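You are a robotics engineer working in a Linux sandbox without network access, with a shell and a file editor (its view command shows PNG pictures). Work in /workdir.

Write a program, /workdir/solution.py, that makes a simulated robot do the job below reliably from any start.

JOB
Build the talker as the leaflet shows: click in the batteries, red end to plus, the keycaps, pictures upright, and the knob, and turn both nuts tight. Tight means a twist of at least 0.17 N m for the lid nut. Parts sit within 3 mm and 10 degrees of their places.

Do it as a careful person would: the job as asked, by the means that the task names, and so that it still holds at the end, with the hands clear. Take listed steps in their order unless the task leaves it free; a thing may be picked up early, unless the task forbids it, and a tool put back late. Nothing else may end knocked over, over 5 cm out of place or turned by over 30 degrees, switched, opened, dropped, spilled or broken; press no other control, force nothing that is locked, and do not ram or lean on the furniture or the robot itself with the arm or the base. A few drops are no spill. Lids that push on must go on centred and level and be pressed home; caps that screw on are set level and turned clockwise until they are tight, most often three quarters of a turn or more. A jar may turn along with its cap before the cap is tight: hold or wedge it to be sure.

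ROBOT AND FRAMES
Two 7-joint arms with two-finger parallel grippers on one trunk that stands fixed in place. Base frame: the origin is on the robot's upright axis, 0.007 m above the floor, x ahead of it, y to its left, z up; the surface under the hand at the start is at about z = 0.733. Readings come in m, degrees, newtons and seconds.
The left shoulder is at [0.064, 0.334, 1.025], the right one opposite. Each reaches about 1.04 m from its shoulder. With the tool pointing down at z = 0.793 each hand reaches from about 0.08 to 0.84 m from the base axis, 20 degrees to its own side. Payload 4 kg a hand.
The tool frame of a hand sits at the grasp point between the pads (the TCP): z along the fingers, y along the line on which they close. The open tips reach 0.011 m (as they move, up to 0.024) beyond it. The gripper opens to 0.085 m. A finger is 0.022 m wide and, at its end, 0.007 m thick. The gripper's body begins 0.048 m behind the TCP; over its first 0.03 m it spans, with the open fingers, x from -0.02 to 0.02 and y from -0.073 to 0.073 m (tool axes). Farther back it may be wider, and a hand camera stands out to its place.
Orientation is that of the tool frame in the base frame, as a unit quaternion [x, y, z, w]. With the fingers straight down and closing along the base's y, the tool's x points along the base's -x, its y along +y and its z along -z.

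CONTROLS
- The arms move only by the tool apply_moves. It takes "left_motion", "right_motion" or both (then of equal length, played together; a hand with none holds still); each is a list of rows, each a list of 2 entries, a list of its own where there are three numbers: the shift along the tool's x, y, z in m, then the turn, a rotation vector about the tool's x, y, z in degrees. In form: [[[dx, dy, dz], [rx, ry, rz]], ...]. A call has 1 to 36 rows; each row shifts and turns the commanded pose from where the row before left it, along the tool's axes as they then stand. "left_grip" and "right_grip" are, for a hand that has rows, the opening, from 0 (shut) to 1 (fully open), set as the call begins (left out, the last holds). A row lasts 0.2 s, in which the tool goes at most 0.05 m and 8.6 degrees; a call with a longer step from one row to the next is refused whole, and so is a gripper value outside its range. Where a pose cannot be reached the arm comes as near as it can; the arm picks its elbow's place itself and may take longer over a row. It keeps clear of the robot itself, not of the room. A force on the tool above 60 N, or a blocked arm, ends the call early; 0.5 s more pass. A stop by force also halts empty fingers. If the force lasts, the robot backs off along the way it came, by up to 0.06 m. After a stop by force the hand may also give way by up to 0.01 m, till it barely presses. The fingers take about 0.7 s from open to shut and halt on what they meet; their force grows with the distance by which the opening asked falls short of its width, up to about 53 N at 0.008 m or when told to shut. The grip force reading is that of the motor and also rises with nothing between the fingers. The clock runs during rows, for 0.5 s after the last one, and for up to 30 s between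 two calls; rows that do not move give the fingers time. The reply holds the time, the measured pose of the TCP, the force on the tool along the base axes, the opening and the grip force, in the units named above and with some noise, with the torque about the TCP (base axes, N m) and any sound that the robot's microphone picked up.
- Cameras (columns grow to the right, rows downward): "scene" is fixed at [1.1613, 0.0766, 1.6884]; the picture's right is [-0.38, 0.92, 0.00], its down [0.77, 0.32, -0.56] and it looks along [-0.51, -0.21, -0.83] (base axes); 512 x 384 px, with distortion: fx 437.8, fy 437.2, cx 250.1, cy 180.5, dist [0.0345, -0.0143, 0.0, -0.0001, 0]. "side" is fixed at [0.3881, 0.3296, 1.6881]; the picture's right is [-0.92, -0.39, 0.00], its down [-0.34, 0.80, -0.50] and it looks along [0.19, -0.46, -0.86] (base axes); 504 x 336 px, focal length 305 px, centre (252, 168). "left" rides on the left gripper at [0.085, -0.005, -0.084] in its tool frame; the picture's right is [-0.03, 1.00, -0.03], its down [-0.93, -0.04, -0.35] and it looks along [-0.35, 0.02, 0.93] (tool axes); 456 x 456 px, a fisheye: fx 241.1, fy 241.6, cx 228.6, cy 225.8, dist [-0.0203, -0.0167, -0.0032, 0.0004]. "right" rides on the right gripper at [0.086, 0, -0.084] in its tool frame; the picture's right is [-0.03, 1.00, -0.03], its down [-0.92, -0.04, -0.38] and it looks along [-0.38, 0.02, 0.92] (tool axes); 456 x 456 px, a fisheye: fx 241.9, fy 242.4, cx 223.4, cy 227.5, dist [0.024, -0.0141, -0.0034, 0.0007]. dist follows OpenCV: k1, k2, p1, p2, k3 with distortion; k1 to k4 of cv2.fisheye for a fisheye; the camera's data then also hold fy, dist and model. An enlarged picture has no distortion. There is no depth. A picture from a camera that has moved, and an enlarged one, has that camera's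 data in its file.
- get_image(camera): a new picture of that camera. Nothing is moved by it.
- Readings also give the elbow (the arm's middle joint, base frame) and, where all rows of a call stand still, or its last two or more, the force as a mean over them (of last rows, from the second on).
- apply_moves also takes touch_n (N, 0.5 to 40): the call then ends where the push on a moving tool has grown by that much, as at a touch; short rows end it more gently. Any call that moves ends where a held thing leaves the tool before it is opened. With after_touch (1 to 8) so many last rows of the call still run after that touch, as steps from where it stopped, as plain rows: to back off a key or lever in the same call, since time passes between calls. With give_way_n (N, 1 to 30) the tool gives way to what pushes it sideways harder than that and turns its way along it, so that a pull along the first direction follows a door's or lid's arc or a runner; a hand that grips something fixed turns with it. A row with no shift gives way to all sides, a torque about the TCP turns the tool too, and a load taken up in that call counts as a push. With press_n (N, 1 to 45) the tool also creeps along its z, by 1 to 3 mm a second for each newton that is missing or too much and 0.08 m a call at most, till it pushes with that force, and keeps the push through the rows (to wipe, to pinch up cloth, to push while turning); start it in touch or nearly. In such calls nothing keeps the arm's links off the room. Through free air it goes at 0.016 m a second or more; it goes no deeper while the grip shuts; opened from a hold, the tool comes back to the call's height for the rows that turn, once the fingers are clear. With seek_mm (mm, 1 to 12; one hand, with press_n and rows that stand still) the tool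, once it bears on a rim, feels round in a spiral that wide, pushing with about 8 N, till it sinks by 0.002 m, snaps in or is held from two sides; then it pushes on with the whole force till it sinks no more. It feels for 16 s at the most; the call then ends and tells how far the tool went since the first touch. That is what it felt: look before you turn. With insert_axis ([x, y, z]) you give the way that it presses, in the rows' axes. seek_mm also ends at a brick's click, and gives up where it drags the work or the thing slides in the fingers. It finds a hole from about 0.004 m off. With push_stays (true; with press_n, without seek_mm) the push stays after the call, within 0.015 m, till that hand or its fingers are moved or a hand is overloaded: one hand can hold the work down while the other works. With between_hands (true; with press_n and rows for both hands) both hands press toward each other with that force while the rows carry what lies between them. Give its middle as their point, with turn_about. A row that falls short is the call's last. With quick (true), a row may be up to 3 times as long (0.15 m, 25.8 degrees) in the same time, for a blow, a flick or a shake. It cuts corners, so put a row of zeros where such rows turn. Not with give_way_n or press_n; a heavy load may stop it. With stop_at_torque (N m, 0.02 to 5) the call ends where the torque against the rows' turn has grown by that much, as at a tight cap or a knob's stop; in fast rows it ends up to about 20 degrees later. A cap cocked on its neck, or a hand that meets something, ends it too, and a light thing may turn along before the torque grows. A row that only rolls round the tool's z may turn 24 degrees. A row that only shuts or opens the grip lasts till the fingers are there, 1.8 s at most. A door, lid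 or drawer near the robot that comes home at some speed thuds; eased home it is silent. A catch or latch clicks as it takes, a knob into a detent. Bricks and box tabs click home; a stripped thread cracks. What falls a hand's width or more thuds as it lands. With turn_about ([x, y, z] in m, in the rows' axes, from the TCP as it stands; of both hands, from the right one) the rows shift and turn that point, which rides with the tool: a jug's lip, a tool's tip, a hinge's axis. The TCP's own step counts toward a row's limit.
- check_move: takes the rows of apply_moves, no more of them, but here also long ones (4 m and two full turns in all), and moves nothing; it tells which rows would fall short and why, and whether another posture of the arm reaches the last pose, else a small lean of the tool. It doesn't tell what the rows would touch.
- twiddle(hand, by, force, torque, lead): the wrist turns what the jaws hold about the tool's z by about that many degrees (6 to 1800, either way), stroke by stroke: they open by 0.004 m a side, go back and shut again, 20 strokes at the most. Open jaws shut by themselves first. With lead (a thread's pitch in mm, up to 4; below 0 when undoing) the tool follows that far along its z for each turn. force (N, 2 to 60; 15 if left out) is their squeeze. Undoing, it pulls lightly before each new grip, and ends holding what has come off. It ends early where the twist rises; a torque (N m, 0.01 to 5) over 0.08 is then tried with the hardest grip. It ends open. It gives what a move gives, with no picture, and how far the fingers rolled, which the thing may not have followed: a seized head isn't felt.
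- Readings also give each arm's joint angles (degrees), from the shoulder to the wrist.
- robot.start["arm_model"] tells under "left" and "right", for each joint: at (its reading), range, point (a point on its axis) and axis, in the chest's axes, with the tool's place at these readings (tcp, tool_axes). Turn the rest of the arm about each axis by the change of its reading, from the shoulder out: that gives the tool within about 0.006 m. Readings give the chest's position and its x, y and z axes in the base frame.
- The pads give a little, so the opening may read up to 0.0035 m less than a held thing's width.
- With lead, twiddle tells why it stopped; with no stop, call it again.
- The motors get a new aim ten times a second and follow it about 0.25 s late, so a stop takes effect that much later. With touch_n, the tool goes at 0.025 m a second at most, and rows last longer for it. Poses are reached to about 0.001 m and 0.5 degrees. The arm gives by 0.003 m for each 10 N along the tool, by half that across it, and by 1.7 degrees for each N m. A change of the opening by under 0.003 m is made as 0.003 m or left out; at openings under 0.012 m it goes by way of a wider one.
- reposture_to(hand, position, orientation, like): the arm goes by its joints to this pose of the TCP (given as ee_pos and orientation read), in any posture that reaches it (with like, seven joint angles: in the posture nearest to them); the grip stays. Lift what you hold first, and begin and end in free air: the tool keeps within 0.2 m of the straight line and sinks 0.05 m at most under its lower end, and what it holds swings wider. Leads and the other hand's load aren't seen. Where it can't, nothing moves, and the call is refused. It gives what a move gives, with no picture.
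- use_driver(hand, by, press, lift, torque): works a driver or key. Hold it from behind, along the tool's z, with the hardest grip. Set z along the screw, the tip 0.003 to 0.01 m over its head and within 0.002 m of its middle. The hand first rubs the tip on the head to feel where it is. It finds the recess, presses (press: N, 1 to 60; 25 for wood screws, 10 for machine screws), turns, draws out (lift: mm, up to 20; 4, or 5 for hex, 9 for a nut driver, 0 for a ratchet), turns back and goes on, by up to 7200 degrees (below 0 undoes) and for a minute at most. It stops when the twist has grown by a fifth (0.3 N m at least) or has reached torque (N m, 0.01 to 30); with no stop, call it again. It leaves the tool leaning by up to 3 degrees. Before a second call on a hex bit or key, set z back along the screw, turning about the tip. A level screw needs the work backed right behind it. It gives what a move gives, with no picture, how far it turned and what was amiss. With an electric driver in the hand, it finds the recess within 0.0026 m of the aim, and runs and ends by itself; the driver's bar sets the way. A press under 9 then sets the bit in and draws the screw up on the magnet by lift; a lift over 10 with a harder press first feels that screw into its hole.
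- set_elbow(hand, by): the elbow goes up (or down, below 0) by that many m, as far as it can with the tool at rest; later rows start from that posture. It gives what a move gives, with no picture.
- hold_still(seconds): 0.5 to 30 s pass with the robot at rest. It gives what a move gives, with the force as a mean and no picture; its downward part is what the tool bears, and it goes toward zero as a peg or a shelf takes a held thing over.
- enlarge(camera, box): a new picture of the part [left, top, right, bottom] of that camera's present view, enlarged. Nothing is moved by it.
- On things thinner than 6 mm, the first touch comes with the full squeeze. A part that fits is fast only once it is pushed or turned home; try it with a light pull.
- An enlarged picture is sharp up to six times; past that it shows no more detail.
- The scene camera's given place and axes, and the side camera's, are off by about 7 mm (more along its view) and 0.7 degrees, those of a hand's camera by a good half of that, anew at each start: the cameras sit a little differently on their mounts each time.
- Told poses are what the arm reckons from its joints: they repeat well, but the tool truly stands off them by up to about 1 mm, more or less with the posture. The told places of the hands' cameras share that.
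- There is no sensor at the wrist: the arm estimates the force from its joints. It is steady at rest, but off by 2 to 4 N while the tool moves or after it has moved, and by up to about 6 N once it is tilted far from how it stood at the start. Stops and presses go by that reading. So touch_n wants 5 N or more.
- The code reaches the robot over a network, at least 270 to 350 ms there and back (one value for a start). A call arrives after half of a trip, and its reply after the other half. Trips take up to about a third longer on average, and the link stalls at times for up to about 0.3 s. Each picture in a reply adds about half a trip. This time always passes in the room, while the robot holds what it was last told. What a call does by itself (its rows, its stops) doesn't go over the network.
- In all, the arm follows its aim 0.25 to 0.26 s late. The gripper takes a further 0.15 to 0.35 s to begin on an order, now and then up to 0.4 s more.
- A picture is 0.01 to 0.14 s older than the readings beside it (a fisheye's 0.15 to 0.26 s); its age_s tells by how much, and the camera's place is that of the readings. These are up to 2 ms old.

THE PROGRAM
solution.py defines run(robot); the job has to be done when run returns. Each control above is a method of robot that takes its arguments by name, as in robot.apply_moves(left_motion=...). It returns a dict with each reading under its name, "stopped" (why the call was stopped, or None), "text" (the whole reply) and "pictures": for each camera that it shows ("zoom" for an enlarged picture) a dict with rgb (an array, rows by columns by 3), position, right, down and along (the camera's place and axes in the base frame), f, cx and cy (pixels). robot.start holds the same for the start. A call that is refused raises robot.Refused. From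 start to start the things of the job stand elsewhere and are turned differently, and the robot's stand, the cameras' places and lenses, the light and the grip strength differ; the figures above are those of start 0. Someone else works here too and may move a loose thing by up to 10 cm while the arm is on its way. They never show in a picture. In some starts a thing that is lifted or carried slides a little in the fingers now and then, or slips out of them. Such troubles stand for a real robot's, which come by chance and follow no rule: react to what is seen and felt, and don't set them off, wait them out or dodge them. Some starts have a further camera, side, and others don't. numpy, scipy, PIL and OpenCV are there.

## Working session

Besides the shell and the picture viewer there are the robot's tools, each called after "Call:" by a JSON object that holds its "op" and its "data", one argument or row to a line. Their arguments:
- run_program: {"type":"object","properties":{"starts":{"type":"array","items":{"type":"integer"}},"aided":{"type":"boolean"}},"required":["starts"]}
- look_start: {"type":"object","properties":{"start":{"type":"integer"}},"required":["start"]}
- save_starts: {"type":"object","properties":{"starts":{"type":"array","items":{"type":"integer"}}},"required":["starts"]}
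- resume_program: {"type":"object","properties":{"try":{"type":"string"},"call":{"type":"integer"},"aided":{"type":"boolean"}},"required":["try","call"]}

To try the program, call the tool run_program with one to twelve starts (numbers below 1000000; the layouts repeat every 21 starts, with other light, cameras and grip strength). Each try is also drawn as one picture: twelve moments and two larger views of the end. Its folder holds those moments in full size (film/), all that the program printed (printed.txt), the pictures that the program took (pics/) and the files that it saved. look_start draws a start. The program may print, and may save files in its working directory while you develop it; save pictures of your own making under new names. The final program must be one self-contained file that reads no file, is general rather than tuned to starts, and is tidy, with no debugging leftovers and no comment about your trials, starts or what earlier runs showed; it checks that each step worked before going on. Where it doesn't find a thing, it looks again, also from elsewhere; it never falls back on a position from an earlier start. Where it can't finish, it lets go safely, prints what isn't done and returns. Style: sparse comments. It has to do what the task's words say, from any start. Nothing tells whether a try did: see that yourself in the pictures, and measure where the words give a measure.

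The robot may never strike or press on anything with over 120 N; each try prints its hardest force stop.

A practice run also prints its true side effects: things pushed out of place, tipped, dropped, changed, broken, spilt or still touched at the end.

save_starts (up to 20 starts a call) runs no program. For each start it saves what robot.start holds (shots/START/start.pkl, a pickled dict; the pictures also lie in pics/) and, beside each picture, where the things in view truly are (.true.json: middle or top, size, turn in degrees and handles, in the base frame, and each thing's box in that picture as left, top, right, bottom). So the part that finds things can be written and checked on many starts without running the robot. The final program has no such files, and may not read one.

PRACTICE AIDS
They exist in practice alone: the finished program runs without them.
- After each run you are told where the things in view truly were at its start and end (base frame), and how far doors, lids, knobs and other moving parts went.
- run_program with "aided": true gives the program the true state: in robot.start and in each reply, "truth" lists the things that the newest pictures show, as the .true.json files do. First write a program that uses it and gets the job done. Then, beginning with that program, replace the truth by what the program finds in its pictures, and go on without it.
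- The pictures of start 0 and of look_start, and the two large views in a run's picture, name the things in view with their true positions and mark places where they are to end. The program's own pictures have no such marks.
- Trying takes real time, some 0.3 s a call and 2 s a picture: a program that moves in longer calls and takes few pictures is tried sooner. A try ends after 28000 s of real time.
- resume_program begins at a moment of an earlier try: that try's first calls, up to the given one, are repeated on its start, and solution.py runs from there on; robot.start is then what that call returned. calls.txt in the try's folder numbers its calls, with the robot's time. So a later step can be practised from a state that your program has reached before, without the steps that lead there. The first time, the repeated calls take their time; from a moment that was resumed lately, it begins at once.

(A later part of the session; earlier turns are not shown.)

```bash
cd /workdir; ls; ls src dev runs | head -100; wc -l src/*; cat build.py; cat src/10_geometry.py src/20_shapes.py
```

```text
build.py
dev
kin.py
lib0.py
mont.py
pics
runs
shots
solution.py
src
start0
tab.py
dev:
cal.py
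cal2.py
case0.pkl
case1.pkl
case2.pkl
dbg.py
ed.py
fix.pkl
fix0.py
icons.pkl
lg.sh
load.py
m1.py
m2.py
m3.py
m4.py
m5.py
m6.py
m7.py
maps.py
maps2.py
meas.py
mkresume.py
p1.py
pr.py
skip.py
sm.sh
src_v0
src_v1
t1.py
t2.py
t3.py
t3b.py
t4.py
t5.py
t6.py
t7.py
t8.py
wrap.py
x1.py
x10.py
x2.py
x3.py
x4.py
x5.py
x6.py
x7.py
x8.py
x9.py

runs:
003_start0
004_start0
006_start0
007_start0
008_start2
009_start0
010_start0
011_start0
012_start0
013_start0
014_start0
015_start0
016_start0
017_start0
018_start0
019_start0
019_start9
020_start15
020_start17
020_start2
020_start23
020_start3
020_start7
020_start8
021_start15
022_start15
023_start13
023_start2
023_start3
023_start7
024_start0
025_start0
026_start0
027_start13
028_start13
029_start13
030_start1
030_start2
030_start20
030_start4
031_start2
031_start20
031_start3
031_start4
031_start5
031_start6
031_start7
031_start8
  141 src/10_geometry.py
  196 src/20_shapes.py
  237 src/30_vision.py
  260 src/40_arm.py
   60 src/50_parts.py
  171 src/60_bench.py
  119 src/70_plan.py
  221 src/80_job.py
 1405 total
import glob,sys
fs=sorted(glob.glob('/workdir/src/*.py'))+['/workdir/dev/'+f for f in sys.argv[1:]]
s='\n\n'.join(open(f).read().rstrip()+'\n' for f in fs)
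compile(s,'solution.py','exec')
open('/workdir/solution.py','w').write(s);print(len(s.splitlines()),'lines')
"""Builds the talker. Lengths are in mm, angles in degrees, poses are 4x4 matrices."""
import contextlib
import functools
import itertools
from collections import namedtuple

import cv2
import numpy as np
from numpy.linalg import inv, norm
from scipy import ndimage
from scipy.spatial import ConvexHull, KDTree
from scipy.spatial.transform import Rotation


class Trouble(Exception):
    """A step did not work."""


# ---------------------------------------------------------------- geometry

UP = np.array([0.0, 0.0, 1.0])
FLIP = np.diag([1.0, -1.0, -1.0, 1.0])


def frame(place=(0, 0, 0), axes=None):
    pose = np.eye(4)
    pose[:3, 3] = place
    if axes is not None:
        pose[:3, :3] = axes
    return pose


def flat(x=0.0, y=0.0, z=0.0, yaw=0.0):
    c, s = np.cos(np.radians(yaw)), np.sin(np.radians(yaw))
    return np.array([[c, -s, 0, x], [s, c, 0, y], [0, 0, 1, z], [0, 0, 0, 1]])


def turned(x=0.0, y=0.0, z=0.0):
    return frame(axes=cv2.Rodrigues(np.radians([x, y, z]))[0])


def nudge(six):
    return frame(six[:3]) @ turned(*six[3:])


def six_of(pose):
    return np.r_[pose[:3, 3], Rotation.from_matrix(pose[:3, :3]).as_rotvec(degrees=True)]


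def moved(pose, points):
    return np.asarray(points, float) @ pose[:3, :3].T + pose[:3, 3]


def raised(pose, height):
    return flat(z=height) @ pose


def wrap(angle, period=360):
    return (angle + period / 2) % period - period / 2


def bearing(vector):
    return np.degrees(np.arctan2(vector[1], vector[0]))


def yaw_of(pose):
    return bearing(pose[:3, 0])


def tilt_of(pose):
    return np.degrees(np.arccos(np.clip(pose[2, 2], -1, 1)))


def levelled(pose, height):
    return flat(*pose[:2, 3], height, yaw_of(pose))


def apart(a, b):
    return norm(a[:2, 3] - b[:2, 3])


def unit(vectors):
    return vectors / (norm(vectors, axis=-1, keepdims=True) + 1e-12)


def block(x, y, width, depth, bottom, top):
    return np.array([[x - width / 2, y - depth / 2, bottom], [x + width / 2, y + depth / 2, top]])


def corners(box):
    return np.array(list(itertools.product(*box.T)))


def bounds_of(boxes):
    return np.array([np.min(boxes, (0, 1)), np.max(boxes, (0, 1))])


def grown(boxes, margin):
    return [box + np.outer((-1, 1), np.broadcast_to(margin, 3)) for box in boxes]


def lattice(low, high, gap):
    ticks = [np.linspace(a, b, int(np.ceil((b - a) / gap)) + 1) for a, b in zip(low, high)]
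    return np.stack(np.meshgrid(*ticks), -1).reshape(-1, len(ticks))


def crossing(points, ray, box):
    """Where rays from the points enter and leave a box, in lengths of the ray."""
    a, b = (box[:, None] - points) / (ray + 1e-9)
    return np.minimum(a, b).max(1), np.maximum(a, b).min(1)


def hidden(points, eye, boxes):
    """Tells for each point whether a box lies between it and the eye."""
    out = np.zeros(len(points), bool)
    for box in boxes:
        enter, leave = crossing(points, eye - points, box)
        out |= np.maximum(enter, 0.003) < np.minimum(leave, 1)
    return out


def overlap(pose, boxes, tops):
    """By how much boxes at that pose would have to rise to clear the tops of things."""
    local, depth = moved(inv(pose), tops), -np.inf
    enter, leave = crossing(local, -pose[2, :3], bounds_of(boxes))
    local = local[enter < leave]
    for box in boxes:
        enter, leave = crossing(local, -pose[2, :3], box)
        depth = leave[enter < leave].max(initial=depth)
    return depth


class Area:
    """The convex outline of points as seen from above, with a margin round it."""

    def __init__(self, points, margin=0.0):
        ring = [margin * flat(yaw=angle)[:2, 0] for angle in range(0, 360, 20)]
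        self.sides = ConvexHull((points[:, None, :2] + ring).reshape(-1, 2)).equations

    def depth(self, points):
        return -(points[..., :2] @ self.sides[:, :2].T + self.sides[:, 2]).max(-1)
# ---------------------------------------------------------------- shapes of the parts
# An edge sample is a place, a tangent and a shade: +1 where the side to the
# tangent's left is the brighter one, -1 where it is the darker, 0 where unknown.

def line(a, b, z, gap, shade=0):
    a, b = np.array([*a, z], float), np.array([*b, z], float)
    count = max(1, int(norm(b - a) / gap))
    share = (np.arange(count)[:, None] + 0.8) / (count + 0.6)
    return np.c_[a + share * (b - a), np.tile([*unit(b - a), shade], (count, 1))]


def polygon(points, z, gap, shade=0):
    sides = zip(points, np.roll(points, -1, 0))
    return np.vstack([line(a, b, z, gap, shade) for a, b in sides])


def oblong(x, y, width, depth, z, gap, shade=0, corner=0.0):
    points = np.array([(-1, -1), (1, -1), (1, 1), (-1, 1)]) * (width / 2, depth / 2) + (x, y)
    sides = [(a, b, corner * unit(b - a)) for a, b in zip(points, np.roll(points, -1, 0))]
    return np.vstack([line(a + cut, b - cut, z, gap, shade) for a, b, cut in sides])


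def octagon(width, depth, cut, z, gap):
    x, y = width / 2, depth / 2
    half = np.array([(x - cut, -y), (x, cut - y), (x, y - cut), (x - cut, y)])
    return polygon([*half, *-half], z, gap)


def circle(x, y, size, z, count, shade=0, flutes=0, swell=0.0):
    angle = (np.arange(count) + 0.5) * 2 * np.pi / count
    out = np.c_[np.cos(angle), np.sin(angle), 0 * angle]
    radius = (size / 2 + swell * np.cos(flutes * angle))[:, None]
    slope = (-swell * flutes * np.sin(flutes * angle))[:, None]
    tangent = unit(radius * np.cross(UP, out) + slope * out)
    return np.c_[radius * out + (x, y, z), tangent, np.full(count, shade)]


def drum(x, y, size, bottom, top):
    return [block(x, y, size * a, size * b, bottom, top)
            for a, b in ((0.92, 0.38), (0.71, 0.71), (0.38, 0.92))]


def walls(width, depth, thickness, top):
    return [wall for side in (-1, 1) for wall in (
        block(side * (width - thickness) / 2, 0, thickness, depth, 0, top),
        block(0, side * (depth - thickness) / 2, width, thickness, 0, top))]


class Shape:
    """Edges to look for; marks are those that tell the part and its turn at a glance."""

    def __init__(self, size, face, marks, edges, solids, period=360):
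        self.size, self.face, self.solids, self.period = size, face, solids, period
        self.round, self.big = period < 90, size[0] > 100
        self.radius = size[0] / 2 if self.round else np.hypot(*size) / 2
        self.footprint = corners(block(0, 0, *size, 0, 0))[::2]
        self.marks, self.edges = np.vstack(marks), np.vstack([*marks, *edges])
        self.tops = np.vstack([lattice((*low[:2], high[2]), high, 6) for low, high in solids])
        self.bounds = bounds_of(solids)
        self.rest = -self.bounds[0, 2]

    def seen_from(self, eye, coarse=False):
        edges = self.marks if coarse else self.edges
        return edges[~hidden(edges[:, :3], eye, self.solids)]

    def joined(self, other, pose):
        """This shape with another one built into it."""
        def placed(edges):
            edges = edges[:0] if other.round else edges
            return np.c_[moved(pose, edges[:, :3]), edges[:, 3:6] @ pose[:3, :3].T, edges[:, 6]]

        thin = slice(None, None, 1 if other.big else 5)
        return Shape(self.size, pose[2, 3] + other.face if other.big else self.face,
                     [self.marks, placed(other.marks[thin])],
                     [self.edges[len(self.marks):], placed(other.edges[len(other.marks):][thin])],
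                     self.solids + [box + pose[:3, 3] for box in other.solids])


class Cell(Shape):
    """A battery along x, red end ahead; its outline depends on the point of view."""

    def __init__(self):
        super().__init__((50.5, 14.2), 0.0, [np.zeros((0, 7))], [],
                         [block(0, 0, 49.7, 14.2, -3, 3), block(0, 0, 49.7, 7, -7.1, 7.1)])

    def seen_from(self, eye, coarse=False):
        middle = np.arctan2(eye[2], eye[1])
        half = np.arccos(self.rest / max(np.hypot(eye[1], eye[2]), 8))
        rows = []
        for angle in (middle - half, middle + half):
            y, z = 6.73 * np.cos(angle), 6.73 * np.sin(angle)
            rows += [(x, y, z, 1, 0, 0, 0) for x in np.arange(-23, 23, 2.0)]
        arcs = [(10.35, 7.1, 0.75, 1), (23.0, 7.1, 0.75, 0)]
        arcs.append((-24.85, 6.45, 1.8, 0) if eye[0] < -45 else (-24.5, 7.1, 0.75, 0))
        if eye[0] > 45:
            arcs.append((24.85, 2.6, 1.9, 0))
        for x, radius, span, shade in arcs:
            for angle in middle + np.linspace(-span, span, 18) * half:
                c, s = np.cos(angle), np.sin(angle)
                rows.append((x, radius * c, radius * s, 0, -s, c, shade))
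        return np.array(rows)


# Each key: its switch on the board, the shade of its picture, the picture's outline.
KEYS = {
    'more': ((-54, 25), -1, [(0, 13.2), (-9.1, 3.6), (-3.15, 3.6), (-3.15, -4.85), (3.15, -4.85),
                             (3.15, 3.6), (9.1, 3.6)]),
    'drink': ((0, 25), 1, [(7.2, 13.5), (1.8, 13.2), (-0.1, 8.5), (-6.8, 8.5), (-4.4, -5.25),
                           (4.4, -5.25), (6.8, 8.5), (1.4, 8.5), (2.9, 11.9), (7.2, 12.2)]),
    'eat': ((54, 25), -1, [(8.7, 12.2), (7.4, 13.4), (-0.9, 5.2), (-0.2, 4.8), (-10.05, 4.8),
                           (-9.4, 1.1), (-7.2, -2.05), (-3.9, -4.15), (0, -4.9), (3.9, -4.15),
                           (7.2, -2.05), (9.4, 1.1), (10.05, 4.8), (1.3, 4.8)]),
    'yes': ((-54, -25), 1, [(10.6, 10.05), (7.8, 12.4), (-2.45, -0.05), (-7.3, 4.9), (-9.9, 2.35),
                            (-3.6, -4.1), (-1.0, -4.1)]),
    'no': ((0, -25), 1, [(-5.95, 12.45), (-8.45, 9.9), (-2.55, 4), (-8.45, -1.9), (-5.95, -4.45),
                         (0, 1.4), (5.95, -4.45), (8.45, -1.9), (2.55, 4), (8.45, 9.9),
                         (5.95, 12.45), (0, 6.6)]),
    'help': ((54, -25), -1, [(-2.85, 13.55), (-1.35, 0.8), (1.35, 0.8), (2.85, 13.55)]),
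}
SWITCHES = [key[0] for key in KEYS.values()]
BOARD_Y = -30.0
WINDOWS = [(x, y + BOARD_Y) for x, y in SWITCHES]
SLOTS = [(-26.7, 58.0), (29.2, 58.0)]
STUDS = [(-94.0, -12.0), (94.0, -12.0)]
RING, SHAFT = (-78.8, 58.0), (80.0, 58.0)


def keycap_shape(name):
    _, shade, picture = KEYS[name]
    marks = [polygon(1.007 * np.array(picture), 16, 0.7, shade),
             oblong(0, 0, 36.1, 36.1, 14.25, 3, corner=3.5)]
    if name == 'help':
        marks.append(circle(0, -3.25, 4.8, 16, 20, shade))
    edges = [oblong(0, 0, 33.1, 33.1, 15.9, 2.5, corner=2.5),
             oblong(0, 0, 41.1, 41.1, 1.45, 2.5, corner=2.5)]
    solids = [block(0, 0, size, size, 0, top) for size, top in ((40.8, 1.3), (35.8, 14.2), (33, 15.8))]
    return Shape((41, 41), 16, marks, edges, solids)


def case_shape():
    arm, bar = 3.85, 1.25
    plus = np.array([(arm, -bar), (arm, bar), (bar, bar), (bar, arm), (-bar, arm), (-bar, bar),
                     (-arm, bar), (-arm, -bar), (-bar, -bar), (-bar, -arm), (bar, -arm), (bar, -bar)])
    marks = [octagon(215.8, 179.8, 7.05, 13, 5), oblong(0, 0, 208.5, 172.5, 13, 6, corner=8),
             oblong(0, 0, 208.5, 172.5, 6.25, 6, corner=8),
             circle(*RING, 28.9, 12.6, 20), oblong(*SHAFT, 17.6, 17.6, 21.8, 2, corner=1),
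             oblong(1.1, 58, 111.2, 21.6, 10.35, 4, -1, corner=1)]
    edges = [circle(x, y, 9.3, 11.6, 10) for x in (-72, 72) for y in (12, -72)]
    for x, y in SLOTS:
        edges += [oblong(x - 18.65, y, 7.7, 2.5, 10.35, 1.2, 1),
                  polygon(plus + (x + 18.65, y), 10.35, 2)]
    edges.append(circle(*SHAFT, 3.5, 43, 10))
    solids = [block(0, 0, 208, 172, 0, 6.1), *walls(215.6, 179.6, 3.4, 12.8), *drum(*RING, 28.6, 0, 12.4),
              block(*SHAFT, 17.6, 17.6, 0, 21.6), block(*SHAFT, 6, 6, 0, 42.8),
              block(1.1, 58, 111, 21.4, 0, 10.2), block(-27, -30, 5, 5, 0, 19), block(27, 8, 5, 5, 0, 19)]
    for stud in STUDS:
        edges += [circle(*stud, 11.9, 27.5, 16), circle(*stud, 4.05, 40.2, 10)]
        solids += [block(*stud, 11, 11, 0, 27.3), block(*stud, 6, 6, 0, 40)]
    solids += [block(x, 58, width, 20, 0, 21) for x, width in ((-54, 3), (1.2, 5), (56.5, 3))]
    return Shape((216, 180), 13, marks, edges, solids)


def board_shape():
    marks = [oblong(0, 0, 160, 100, 2, 8, corner=4), oblong(27, 0, 14, 14, 2.6, 1.5),
             circle(-27, 0, 6, 2, 14), circle(27, 38, 6, 2, 14)]
    edges, solids = [], [block(0, 0, 160, 100, 0, 1.8)]
    for x, y in SWITCHES:
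        marks += [oblong(x, y, 28.1, 28.1, 2, 4, corner=4), oblong(x, y, 6.2, 6.2, 18.2, 3, 1)]
        edges.append(oblong(x, y, 15.6, 15.6, 11.8, 4, corner=1))
        solids += [block(x, y, 15.6, 15.6, 0, 11.8), block(x, y, 6.2, 6.2, 0, 18.2)]
    return Shape((160, 100), 2, marks, edges, solids)


def lid_shape():
    grille = [(i, j) for i in range(-3, 4) for j in range(-3, 4) if i * i + j * j in (0, 8, 9)]
    marks = [oblong(0, 0, 215.4, 179.5, 19.6, 8, corner=9), circle(*SHAFT, 8.3, 19.6, 16, -1),
             oblong(0, 28, 76, 14, 36.4, 3, corner=4)]
    marks += [oblong(x, y, 38.3, 38.3, 19.6, 5, corner=1) for x, y in WINDOWS]
    edges = [circle(x, y, 6.7, 19.6, 12) for x, y in STUDS]
    edges += [circle(-79 + 5.4 * i, 58 + 5.4 * j, 2.8, 19.6, 4, -1) for i, j in grille]
    bars = [(0, 52, 215, 75.4), (0, -82, 215, 15.4), (0, -30, 147, 11.5), (-27, -30, 15.5, 89),
            (27, -30, 15.5, 89), (-90.4, -30, 34.3, 89), (90.4, -30, 34.3, 89)]
    solids = [block(*bar, 15, 19.4) for bar in bars]
    solids += [*walls(215.2, 179.3, 3, 19.4), block(0, 28, 75.6, 13.6, 19, 36.6)]
    return Shape((216, 180), 19.6, marks, edges, solids)


CASE, BOARD, LID, CELL = case_shape(), board_shape(), lid_shape(), Cell()
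KEYCAPS = {name: keycap_shape(name) for name in KEYS}
SPEAKER = Shape((38, 38), 21, [circle(0, 0, 33.85, 21, 60, -1), circle(0, 0, 38, 20.3, 30)], [],
                drum(0, 0, 38, 0, 20.2), period=0)
NUT = Shape((24, 24), 12, [circle(0, 0, 22.85, 11.9, 72, 0, 18, 0.35), circle(0, 0, 6.6, 12, 28, -1)], [],
            drum(0, 0, 24, 0, 11.7), period=20)
KNOB = Shape((26, 26), 17, [circle(0, 0, 23.7, 17, 72, 0, 12, 0.45),
                            circle(0, 0, 25.0, 16.3, 72, 0, 12, 0.45)], [],
             drum(0, 0, 26, 0, 16.2), period=30)
```

```bash
cd /workdir; cat src/30_vision.py src/40_arm.py
```

```text
# ---------------------------------------------------------------- fitting shapes to pictures

FOUND, CONFIRMED = 0.6, 0.45  # shares of a shape's edges that have to fit
SEATED = (5, 5, 0.02, 0.02, 0.02, 10)
LYING = (5, 5, 1.0, 0.02, 0.02, 10)
LOOSE = (5, 5, 3.0, 3, 3, 10)


class View:
    """An enlarged picture with its camera; screens are (pose, boxes) that hide things in it."""

    def __init__(self, picture, mount_error, screens=()):
        self.told = camera_pose(picture)
        self.pose = self.told @ mount_error
        self.focal = picture['f']
        self.centre = np.array([picture['cx'], picture['cy']]) - 0.5
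        self.rgb = np.asarray(picture['rgb'], np.uint8)
        self.size = np.array(self.rgb.shape[1::-1])
        self.screens = list(screens)
        self.image = cv2.GaussianBlur(16 * np.sqrt(self.rgb + np.float32(10)), (0, 0), 0.9)
        self.blurred = functools.cache(lambda ratio: cv2.GaussianBlur(self.image, (0, 0), ratio / 2))
        self.grain = np.median(norm(np.diff(self.image[::4], axis=1), axis=2))

    @property
    def eye(self):
        return self.pose[:3, 3]

    def project(self, points):
        local = (points - self.eye) @ self.pose[:3, :3]
        return local[..., :2] / np.maximum(local[..., 2:], 1) * self.focal + self.centre

    def pixel_size(self, point):
        return abs((point - self.eye) @ self.pose[:3, 2]) / self.focal

    def shows(self, points):
        spots = self.project(points)
        clear = ((spots > 3) & (spots < self.size - 4)).all(1)
        for pose, boxes in self.screens:
            clear &= ~hidden(moved(inv(pose), points), moved(inv(pose), self.eye), boxes)
        return clear

    def flatten(self, points, image):
        """Samples the image at a grid of points; also tells which of them are in clear view."""
        clear = np.zeros(self.rgb.shape[:2], np.uint8)
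        clear[2:-2, 2:-2] = 1
        for pose, boxes in self.screens:
            for box in boxes:
                hull = cv2.convexHull(self.project(moved(pose, corners(box))).astype(np.int32))
                cv2.fillConvexPoly(clear, hull, 0)
        spots = self.project(points).astype(np.float32)
        return (cv2.remap(image, spots, None, cv2.INTER_LINEAR, borderMode=cv2.BORDER_REPLICATE),
                cv2.remap(clear, spots, None, cv2.INTER_NEAREST) > 0)

    def edge_field(self, plane, half, step):
        """Edge directions on a plane: two channels without their sense, two from dark to bright."""
        ticks = np.arange(-half, half + 1) * step
        x, y = np.meshgrid(ticks, ticks)
        ratio = step / self.pixel_size(plane[:3, 3])
        image = self.blurred(round(ratio)) if ratio > 1.5 else self.image
        patch, clear = self.flatten(moved(plane, np.dstack([x, y, 0 * x])), image)
        gy, gx = np.gradient(patch, axis=(0, 1))
        power = (gx * gx + gy * gy).sum(2)
        floor = max(9 * np.median(power), 2.0 * min(ratio, 3)) + 0.15 * cv2.dilate(power, np.ones((5, 5)))
        lx, ly = gx.sum(2), gy.sum(2)
        length = np.sqrt(lx * lx + ly * ly + 3 * floor)
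        field = np.array([(gx * gx - gy * gy).sum(2) / (power + floor),
                          2 * (gx * gy).sum(2) / (power + floor), lx / length, ly / length])
        return (field * clear).astype(np.float32)

    def search(self, shape, guess, reach, turns, step, coarse=True, count=1):
        """Slides and turns the shape in its own plane; gives the best scores with their poses."""
        plane = guess @ flat(z=shape.face)
        half, slide = int(1.25 * shape.radius / step) + 2, int(np.ceil(reach / step))
        field = self.edge_field(plane, half + slide, step)
        eye = moved(inv(plane), self.eye)
        best, best_turn = np.zeros((2, 2 * slide + 1, 2 * slide + 1), np.float32)
        for turn in turns:
            pose = guess @ flat(yaw=turn)
            edges = shape.seen_from(moved(inv(pose), self.eye), coarse)
            if len(edges) < 12:
                continue
            points = moved(inv(plane) @ pose, [edges[:, :3], edges[:, :3] + 0.1 * edges[:, 3:6]])
            points = eye[:2] + (points[..., :2] - eye[:2]) * eye[2] / (eye[2] - points[..., 2:])
            tx, ty = unit(points[1] - points[0]).T
            shade = edges[:, 6]
            weights = np.c_[(ty * ty - tx * tx) * (shade == 0), -2 * tx * ty * (shade == 0),
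                            -ty * shade, tx * shade]
            cells = np.clip(np.rint(points[0] / step).astype(int) + half, 0, 2 * half)
            stamp = np.zeros((4, 2 * half + 1, 2 * half + 1), np.float32)
            np.add.at(stamp, (slice(None), cells[:, 1], cells[:, 0]), weights.T / len(edges))
            scores = sum(cv2.matchTemplate(*pair, cv2.TM_CCORR) for pair in zip(field, stamp))
            best_turn[scores > best] = turn
            best = np.maximum(best, scores)
        found = []
        for _ in range(count):
            _, score, _, cell = cv2.minMaxLoc(best)
            turn = float(best_turn[cell[::-1]])
            found.append((score, guess @ flat(*(np.array(cell) - slide) * step, 0, turn)))
            cv2.circle(best, cell, half // 2, 0, -1)
        return found

    def match(self, shape, pose, reach):
        """Pairs the shape's visible edge samples with the nearest edges in the picture."""
        edges = shape.seen_from(moved(inv(pose), self.eye))
        edges = edges[self.shows(moved(pose, edges[:, :3]))]
        if len(edges) < 12:
            return np.zeros((0, 7)), np.zeros((0, 2)), np.zeros((0, 2)), edges
        spots = self.project(moved(pose, edges[:, :3]))
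        along = unit(self.project(moved(pose, edges[:, :3] + 0.1 * edges[:, 3:6])) - spots)
        across = np.c_[along[:, 1], -along[:, 0]]
        ticks = np.arange(-reach - 1, reach + 1.1, 0.5)
        probes = spots[:, None] + ticks[:, None] * across[:, None]
        lanes = [sampled(self.image, probes + side * along[:, None]) for side in (-1.5, 0, 1.5)]
        profile, askew = sum(lanes) / 3, norm(lanes[2] - lanes[0], axis=2)[:, 2:-2]
        slope = profile[:, 2:] - profile[:, :-2]
        strength = norm(slope, axis=2) * (slope.sum(2) * edges[:, 6:] >= 0)
        before, here, after = strength[:, :-2], strength[:, 1:-1], strength[:, 2:]
        least = max(1.5, 2.5 * self.grain)
        merit = np.minimum(here, 5 * least) * np.exp(-1.4 * (ticks[2:-2] / reach) ** 2)
        merit *= (here >= before) & (here > after) & (here > least) & (askew < 1.2 * here)
        found = merit.max(1) > 0
        pick = np.arange(len(edges)), merit.argmax(1)
        bend = before[pick] - 2 * here[pick] + after[pick] - 1e-6
        offset = ticks[2:-2][pick[1]] + 0.25 * (before[pick] - after[pick]) / bend
        targets = spots + across * offset[:, None]
        return edges[found], targets[found], across[found], edges

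    def refine(self, shape, guess, slack):
        """Gives the share of the visible edges that fit, and the fitted pose."""
        pivot = flat(z=shape.face)
        change = np.zeros(6)

        def pose_of(six):
            return guess @ pivot @ nudge(six) @ inv(pivot)

        for reach in (4, 2.5, 2):
            edges, targets, across, visible = self.match(shape, pose_of(change), reach)
            if len(edges) < 30:
                return 0.0, guess

            def misfit(six):
                return ((self.project(moved(pose_of(six), edges[:, :3])) - targets) * across).sum(1)

            change = robust_fit(misfit, change, slack, reach / 3)
        fitting = np.exp(-0.5 * misfit(change) ** 2)
        share, telling = fitting.sum() / len(visible), np.count_nonzero(visible[:, 6])
        if telling and not shape.big:
            share = min(share, fitting[edges[:, 6] != 0].sum() / telling + 0.15)
        return share * self.has_colours(shape, pose_of(change)), pose_of(change)

    def has_colours(self, shape, pose):
        if shape is not CELL:
            return True
        spots = self.project(moved(pose, [[(x, y, 6) for y in (-4, 0, 4)] for x in (17, 3, -17)]))
        red = (sampled(self.image, spots) @ (1, -0.5, -0.5)).max(1)
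        return red[0] > max(red[1:]) + 25

    def locate(self, shape, guess, reach, swing, slack=LYING):
        """Finds the shape within reach and swing of a guess; gives the fit's share and the pose."""
        pixel = self.pixel_size(guess[:3, 3])
        step = max(shape.radius / (80 if shape.big else 32), pixel)
        swing = min(swing, shape.period / 2)
        pose = guess
        for coarse in (True, False):
            angle = np.degrees(1.8 * step / shape.radius)
            turns = np.linspace(-swing, swing, 2 * int(np.ceil(swing / angle)) + 1)
            pose = self.search(shape, pose, reach, turns, step, coarse)[0][1]
            reach, step = 3 * step, max(step / 3, pixel)
            swing = swing if shape.round else min(swing, angle)
        return best_of(self.refine(shape, start, slack) for start in (pose, guess))

    def hunt(self, shape, height):
        """Looks all over the picture for a shape that lies at that height."""
        step = 4.0 if shape.big else shape.radius / 16 + 0.1
        turns = [0] if shape.round else np.arange(0, shape.period, 4 if shape.big else 9)
        leads = []
        for x, y in itertools.product((-80, 110, 300, 490), (-480, -290, -95, 95, 290, 480)):
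            middle = flat(self.eye[0] + x, self.eye[1] + y, height)
            leads += self.search(shape, middle, 98, turns, step, count=1 if shape.big else 2)
        leads.sort(key=lambda lead: -lead[0])
        fit = best_of(self.locate(shape, pose, 4 * step, 10) for _, pose in leads[:6])
        return fit if shape.big else best_of(self.locate(shape, fit[1] @ flat(yaw=turn), 12, 10)
                                             for turn in (0, 90, 180, 270))

    def gauge(self, shape, guess, depth, slack=LOOSE):
        """Fits a shape whose place on the line of sight is known only to within that depth."""
        ray = self.eye - moved(guess, shape.face * UP)
        return best_of(self.locate(shape, frame(ray * z / ray[2]) @ guess, shape.radius / 16, 3, slack)
                       for z in np.arange(-depth, depth + 1, 4 if shape.big else 1.6))


def best_of(fits):
    return max(fits, key=lambda fit: fit[0])


def sampled(image, spots):
    return cv2.remap(np.asarray(image, np.float32), spots.astype(np.float32), None, cv2.INTER_CUBIC,
                     borderMode=cv2.BORDER_REPLICATE).clip(0)


def camera_pose(picture):
    axes = np.array([picture['right'], picture['down'], picture['along']]).T
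    return frame(np.array(picture['position']) * 1000, Rotation.from_matrix(axes).as_matrix())


def robust_fit(misfit, start, slack, scale):
    """Gauss-Newton steps that discount outliers; slack is each unknown's expected size."""
    values, prior = np.array(start, float), 1 / np.square(np.array(slack, float))
    for _ in range(4):
        error = misfit(values)
        slopes = np.array([(misfit(values + 1e-3 * axis) - error) * 1e3
                           for axis in np.eye(len(values))])
        weighted = slopes / (1 + (error / scale) ** 2) ** 2
        values -= np.linalg.solve(weighted @ slopes.T + np.diag(prior),
                                  weighted @ error + prior * values)
    return values


def fit_mount(sightings, shape):
    """From fits of one still shape in several views: the camera's mount error and the pose."""
    matches = [(view, *view.match(shape, pose, 2)[:3]) for view, pose in sightings]
    first = sightings[0][1]
    guess = flat(*first[:3, 3], yaw_of(first))

    def misfit(values):
        errors = []
        for (view, edges, targets, across), sag in zip(matches, values[12:].reshape(-1, 3)):
            view.pose = frame(sag) @ view.told @ nudge(values[:6])
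            spots = view.project(moved(guess @ nudge(values[6:12]), edges[:, :3]))
            errors.append(((spots - targets) * across).sum(1))
        return np.concatenate(errors)

    slack = [4, 4, 9, 0.5, 0.5, 0.5, 20, 20, 20, 0.05, 0.05, 5] + [0.25] * 3 * len(matches)
    values = np.zeros(len(slack))
    for scale in (100, 3, 0.7):
        values = robust_fit(misfit, values, slack, scale)
    return nudge(values[:6]), guess @ nudge(values[6:12]), abs(values[12:]).max()
# ---------------------------------------------------------------- the arms

UPPER_ARM, FOREARM, HAND = 420.8, 314.4, 309.5
OPEN = 85.0
STILL = [[0, 0, 0], [0, 0, 0]]


def tool(place, spin, tilt=0.0):
    """Fingers down and camera toward spin, then the fingers tilted toward the camera's side."""
    return flat(*place, spin) @ FLIP @ turned(y=tilt)


def spin_and_lean(pose):
    lean = unit(np.cross(pose[:3, 2], UP)) * (180 - tilt_of(pose))
    spin = yaw_of(turned(*-lean) @ pose)
    return spin, moved(flat(yaw=-spin), lean)


def tip_depth(width):
    return np.sqrt(57.5 ** 2 - (width / 2 - 5.5) ** 2) - 33


def finger_boxes(width):
    half, tip = width / 2, tip_depth(width)
    boxes = [block(0, 0, 40, width + 62, -80, tip - 52)]
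    for side in (-1, 1):
        boxes += [block(0, side * (half + 3.5), 22, 7, tip - 7, tip),
                  block(0, side * (half + 7), 22, 14, tip - 39, tip - 7),
                  block(0, side * (half + 16), 30, 32, tip - 52, tip - 37)]
    return boxes


def hand_boxes(width):
    return [*finger_boxes(width), block(0, 0, 76, 90, -135, -78), block(72, 0, 86, 70, -140, -62),
            block(-50, 0, 30, 60, -135, -85), block(32, 0, 166, 100, -330, -135)]


def wrist_of(poses):
    return poses[..., :3, 3] - HAND * poses[..., :3, 2]


def rows_of(poses):
    changes = np.array([six_of(inv(a) @ b) for a, b in zip(poses, poses[1:])])
    return (changes.reshape(-1, 2, 3) / [[1000], [1]]).tolist()


def fisheye_spots(picture, camera, points):
    local = moved(inv(camera), points)
    off = np.hypot(local[..., 0], local[..., 1]) + 1e-9
    angle = np.arctan2(off, local[..., 2])
    bent = angle * np.polyval([*picture['dist'][::-1], 1], angle ** 2)
    return (local[..., :2] * (bent / off)[..., None] * (picture['f'], picture['fy'])
            + (picture['cx'], picture['cy']))


class Arm:
    def __init__(self, robot, side):
        self.robot, self.side = robot, side
        self.sign = 1 if side == 'right' else -1
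        self.shoulder = 1000 * np.array(robot.start['chest position']) + (60, -330 * self.sign, 0)
        self.read(robot.start)
        self.aim = self.pose
        self.lens = robot.get_image(camera=side)['pictures'][side]
        self.mount = inv(self.pose) @ camera_pose(self.lens)
        self.mount_error = np.eye(4)
        self.parked = tool((340, -270 * self.sign, 960), 0)
        self.load = self.held = None
        self.clicked = False

    def read(self, reply):
        def reading(name):
            return np.array(reply[f'{self.side}_{name}'])

        self.pose = frame(1000 * reading('ee_pos'), Rotation.from_quat(reading('orientation')).as_matrix())
        self.width, self.joints = 1000 * float(reading('width')), reading('joint angles')
        self.squeeze = float(reading('finger_force'))
        return reply

    def heading(self, point):
        return bearing(point[:2] - self.shoulder[:2])

    def drawn_in(self, pose, distance):
        return flat(*distance * unit(self.shoulder[:2] - wrist_of(pose)[:2])) @ pose

    def posture(self, poses):
        """The joint angles in radians, as the right arm counts them, with the elbow straight up."""
        x, y, z = (wrist_of(poses) - self.shoulder).T
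        cosine = (x * x + y * y + z * z - UPPER_ARM ** 2 - FOREARM ** 2) / (2 * UPPER_ARM * FOREARM)
        swing, elbow = np.arctan2(y, x), np.arccos(np.clip(cosine, -1, 1))
        lift = (np.arctan2(np.hypot(x, y), z)
                - np.arctan2(FOREARM * np.sin(elbow), UPPER_ARM + FOREARM * np.cos(elbow)))
        hand = Rotation.from_euler('zy', -np.array([swing, lift + elbow]).T).as_matrix() @ poses[..., :3, :3]
        return np.array([swing, lift, 0 * x, elbow, -np.arctan2(hand[..., 1, 2], hand[..., 0, 2]),
                         np.arccos(hand[..., 2, 2]), np.arctan2(hand[..., 2, 1], hand[..., 2, 0])])

    def strain(self, poses, airspace):
        """How ill tool poses suit the arm: infinite out of reach, high where a joint leaves the
        airspace or where the hand comes near the forearm's line, at which the wrist flips over."""
        swing, lift, _, elbow, twist, bend, roll = self.posture(poses)
        wrist = wrist_of(poses)
        span = norm(wrist - self.shoulder, axis=-1)
        swing = swing - FOREARM * np.sin(elbow) * np.sin(roll / 3) / span
        joint = self.shoulder[:2] + (UPPER_ARM * np.sin(lift) * np.array([np.cos(swing), np.sin(swing)])).T
        outside = -np.minimum(airspace.depth(joint), airspace.depth(wrist))
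        slack = np.degrees(np.arccos(poses[..., 2, 2].clip(-1)) - lift - elbow)
        twist, bend, roll = np.degrees(np.abs([twist, bend, roll]))
        excess = np.array([2 * (roll - 130), 3 * (span - 695), 5 * (outside - 30), 8 * (12 - slack)])
        reached = (330 < span) & (span < 722) & (twist < 75) & (12 < bend) & (bend < 112) & (roll < 160)
        return np.where(reached, roll / 8 + excess.clip(0).sum(0), np.inf)

    def joints_for(self, pose):
        return np.degrees(self.posture(pose)) * np.resize((self.sign, 1), 7)

    def is_twisted(self):
        """Tells whether the wrist has flipped over or the elbow has sunk to one side."""
        sunk = (self.joints[2] + self.joints[6] / 3) * np.sin(np.radians(self.joints[1]))
        return abs(self.joints[4] - self.joints_for(self.pose)[4]) > 90 or abs(sunk) > 30

    def reposture(self, pose):
        self.read(self.robot.reposture_to(
            hand=self.side, position=list(pose[:3, 3] / 1000), like=list(self.joints_for(pose)),
            orientation=list(Rotation.from_matrix(pose[:3, :3]).as_quat())))
        self.aim = self.pose

    def steps(self, start, end, speed):
        """Poses on the way: the wrist swings about the shoulder and rolls without passing its stop."""
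        def values(pose):
            spin, lean = spin_and_lean(pose)
            way = (wrist_of(pose) - self.shoulder)[:2]
            return [bearing(way), norm(way), bearing(way) + wrap(spin - bearing(way)), pose[2, 3], *lean]

        def pose_of(heading, radius, spin, height, *lean):
            wrist = self.shoulder + radius * flat(yaw=heading)[:3, 0]
            pose = flat(*wrist, spin) @ turned(*lean) @ FLIP @ flat(z=HAND)
            return raised(pose, height - pose[2, 3])

        way = abs(np.subtract(values(end), values(start)))
        for count in itertools.count(int(max(5 * norm(end[:3, 3] - start[:3, 3]) / speed, way[2] / 8.4)) + 2):
            poses = [pose_of(*step) for step in np.linspace(values(start), values(end), count)]
            if (norm(rows_of(poses), axis=2) < (0.049, 8.5)).all():
                return poses[1:]

    def play(self, rows, width=None, **options):
        options[f'{self.side}_motion'] = rows
        if width is not None:
            options[f'{self.side}_grip'] = float(np.clip(width / OPEN, 0, 1))
        reply = self.read(self.robot.apply_moves(**options))
        self.clicked |= any(word in str(reply.get('heard')) for word in ('snap', 'click'))
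        lag = six_of(inv(self.aim) @ self.pose)
        lost = reply['stopped'] or 'press_n' in options or norm(lag[:3]) > 3 or norm(lag[3:]) > 2
        self.aim = self.pose if lost else self.aim @ nudge(0.25 * lag)
        return reply

    def move(self, *targets, speed=240, rest=1, **options):
        poses = [self.aim]
        for target in targets:
            poses += self.steps(poses[-1], target, speed)
        poses += [poses[-1]] * rest
        for first in range(0, len(poses) - 1, 36):
            part = poses[first:first + 37]
            self.aim = part[-1]
            reply = self.play(rows_of(part), **options)
            if reply['stopped']:
                break
        return reply

    def go(self, *targets, **options):
        """A move through free air, which has to arrive."""
        stopped = self.move(*targets, **options)['stopped']
        if stopped or norm(self.pose[:3, 3] - targets[-1][:3, 3]) > 15:
            raise Trouble(f'the {self.side} hand did not arrive: {stopped}')

    def lower(self, *targets):
        """Goes down gently; tells how far above the last target the hand came to rest."""
        self.move(*targets, touch_n=8, rest=0)
        return self.pose[2, 3] - targets[-1][2, 3]

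    def press(self, force):
        """The arm yields outward as it pushes down, so the push is aimed a little inward."""
        way = unit(-UP - 0.25 * flat(yaw=self.heading(self.pose[:3, 3]))[:3, 0])
        self.play([STILL] * 6, press_n=force, insert_axis=list(way @ self.pose[:3, :3]))

    def seek(self):
        self.play([STILL] * 6, press_n=10, seek_mm=3, insert_axis=list(-self.pose[2, :3]))

    def grip(self, width):
        return self.play([STILL], width)

    def twiddle(self, angle):
        """One stroke on a nut, which ends with open fingers; tells whether it was stopped."""
        reply = self.read(self.robot.twiddle(hand=self.side, by=angle, lead=1.0, torque=0.08))
        self.aim = self.pose
        return bool(reply['stopped'])

    def rise(self, height=45):
        """After a press the motors aim too deep, so that a first move up can fall short."""
        target = raised(self.pose, height)
        self.move(target)
        if self.pose[2, 3] < target[2, 3] - 6:
            self.move(target)

    def let_go(self, gap):
        self.grip(self.width + 2 * gap)
        self.load = None
        self.rise()

    def screens(self):
        return [(self.pose, finger_boxes(self.width))]

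    def look(self, point, radius):
        """An enlarged picture of a ball in space."""
        camera = self.pose @ self.mount @ self.mount_error
        ray = unit(point - camera[:3, 3])
        side = unit(np.cross(ray, camera[:3, 1]))
        rim = point + radius * np.array([side, -side, np.cross(ray, side), np.cross(side, ray)])
        spots = fisheye_spots(self.lens, camera, rim)
        size = self.lens['rgb'].shape[0]
        half = int(np.clip(np.ptp(spots, axis=0).max() / 2, size / 12, size / 3))
        left, top = np.clip(spots.mean(0), half + 20, size - half - 20).astype(int) - half
        picture = self.enlarge((left, top, left + 2 * half, top + 2 * half))
        return View(picture, self.mount_error, self.screens())

    def find(self, part, guess, slack, depth=0):
        view = self.look(moved(guess, part.shape.face * UP), part.shape.radius + 16)
        if self.load and self.load.part is not part:
            view.screens.append((self.pose @ self.held, grown(self.load.part.shape.solids, 1)))
        share, pose = view.locate(part.shape, guess, 10, 10, slack)
        if depth:
            share, pose = view.gauge(part.shape, pose, depth, slack)
        if share < CONFIRMED:
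            raise Trouble(f'the {part.name} is not where it was expected')
        return pose

    def find_load(self):
        self.held = inv(self.pose) @ self.find(self.load.part, self.pose @ self.held, LOOSE, depth=8)

    def enlarge(self, box):
        box = np.clip(box, 0, self.lens['rgb'].shape[0]).astype(int).tolist()
        return self.robot.enlarge(camera=self.side, box=box)['pictures']['zoom']

    def scan(self):
        """One wide, sharp picture, pasted together from enlarged ones at one exposure."""
        tile, focal, centre = 380, 760.0, np.array([760.0, 400 - 960 * self.mount[0, 2]])
        whole = self.robot.get_image(camera=self.side)['pictures'][self.side]
        rgb = np.zeros((3 * tile, 4 * tile, 3), np.uint8)
        for top, left in itertools.product(range(0, 3 * tile, tile), range(0, 4 * tile, tile)):
            rows, columns = np.mgrid[top:top + tile, left:left + tile]
            slopes = (np.dstack([columns, rows]) + 0.5 - centre) / focal
            spots = fisheye_spots(whole, np.eye(4), np.dstack([slopes, np.ones_like(rows)]))
            part = self.enlarge([*spots.min((0, 1)) - 2, *spots.max((0, 1)) + 3])
            sharp = sampled(part['rgb'], slopes * part['f'] + (part['cx'], part['cy']) - 0.5)
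            gain = np.median((sampled(whole['rgb'], spots - 0.5) + 1) / (sharp + 1), (0, 1))
            rgb[rows, columns] = np.clip(sharp * gain, 0, 255)
        return View(dict(whole, rgb=rgb, f=focal, cx=centre[0], cy=centre[1]),
                    self.mount_error, self.screens())

    def viewpoint(self, point, distance, spin, tilt):
        """The tool pose whose camera looks at the point from that distance."""
        pose = tool((0, 0, 0), spin, tilt)
        return frame(point - moved(pose @ self.mount, (0, 0, distance))) @ pose
```

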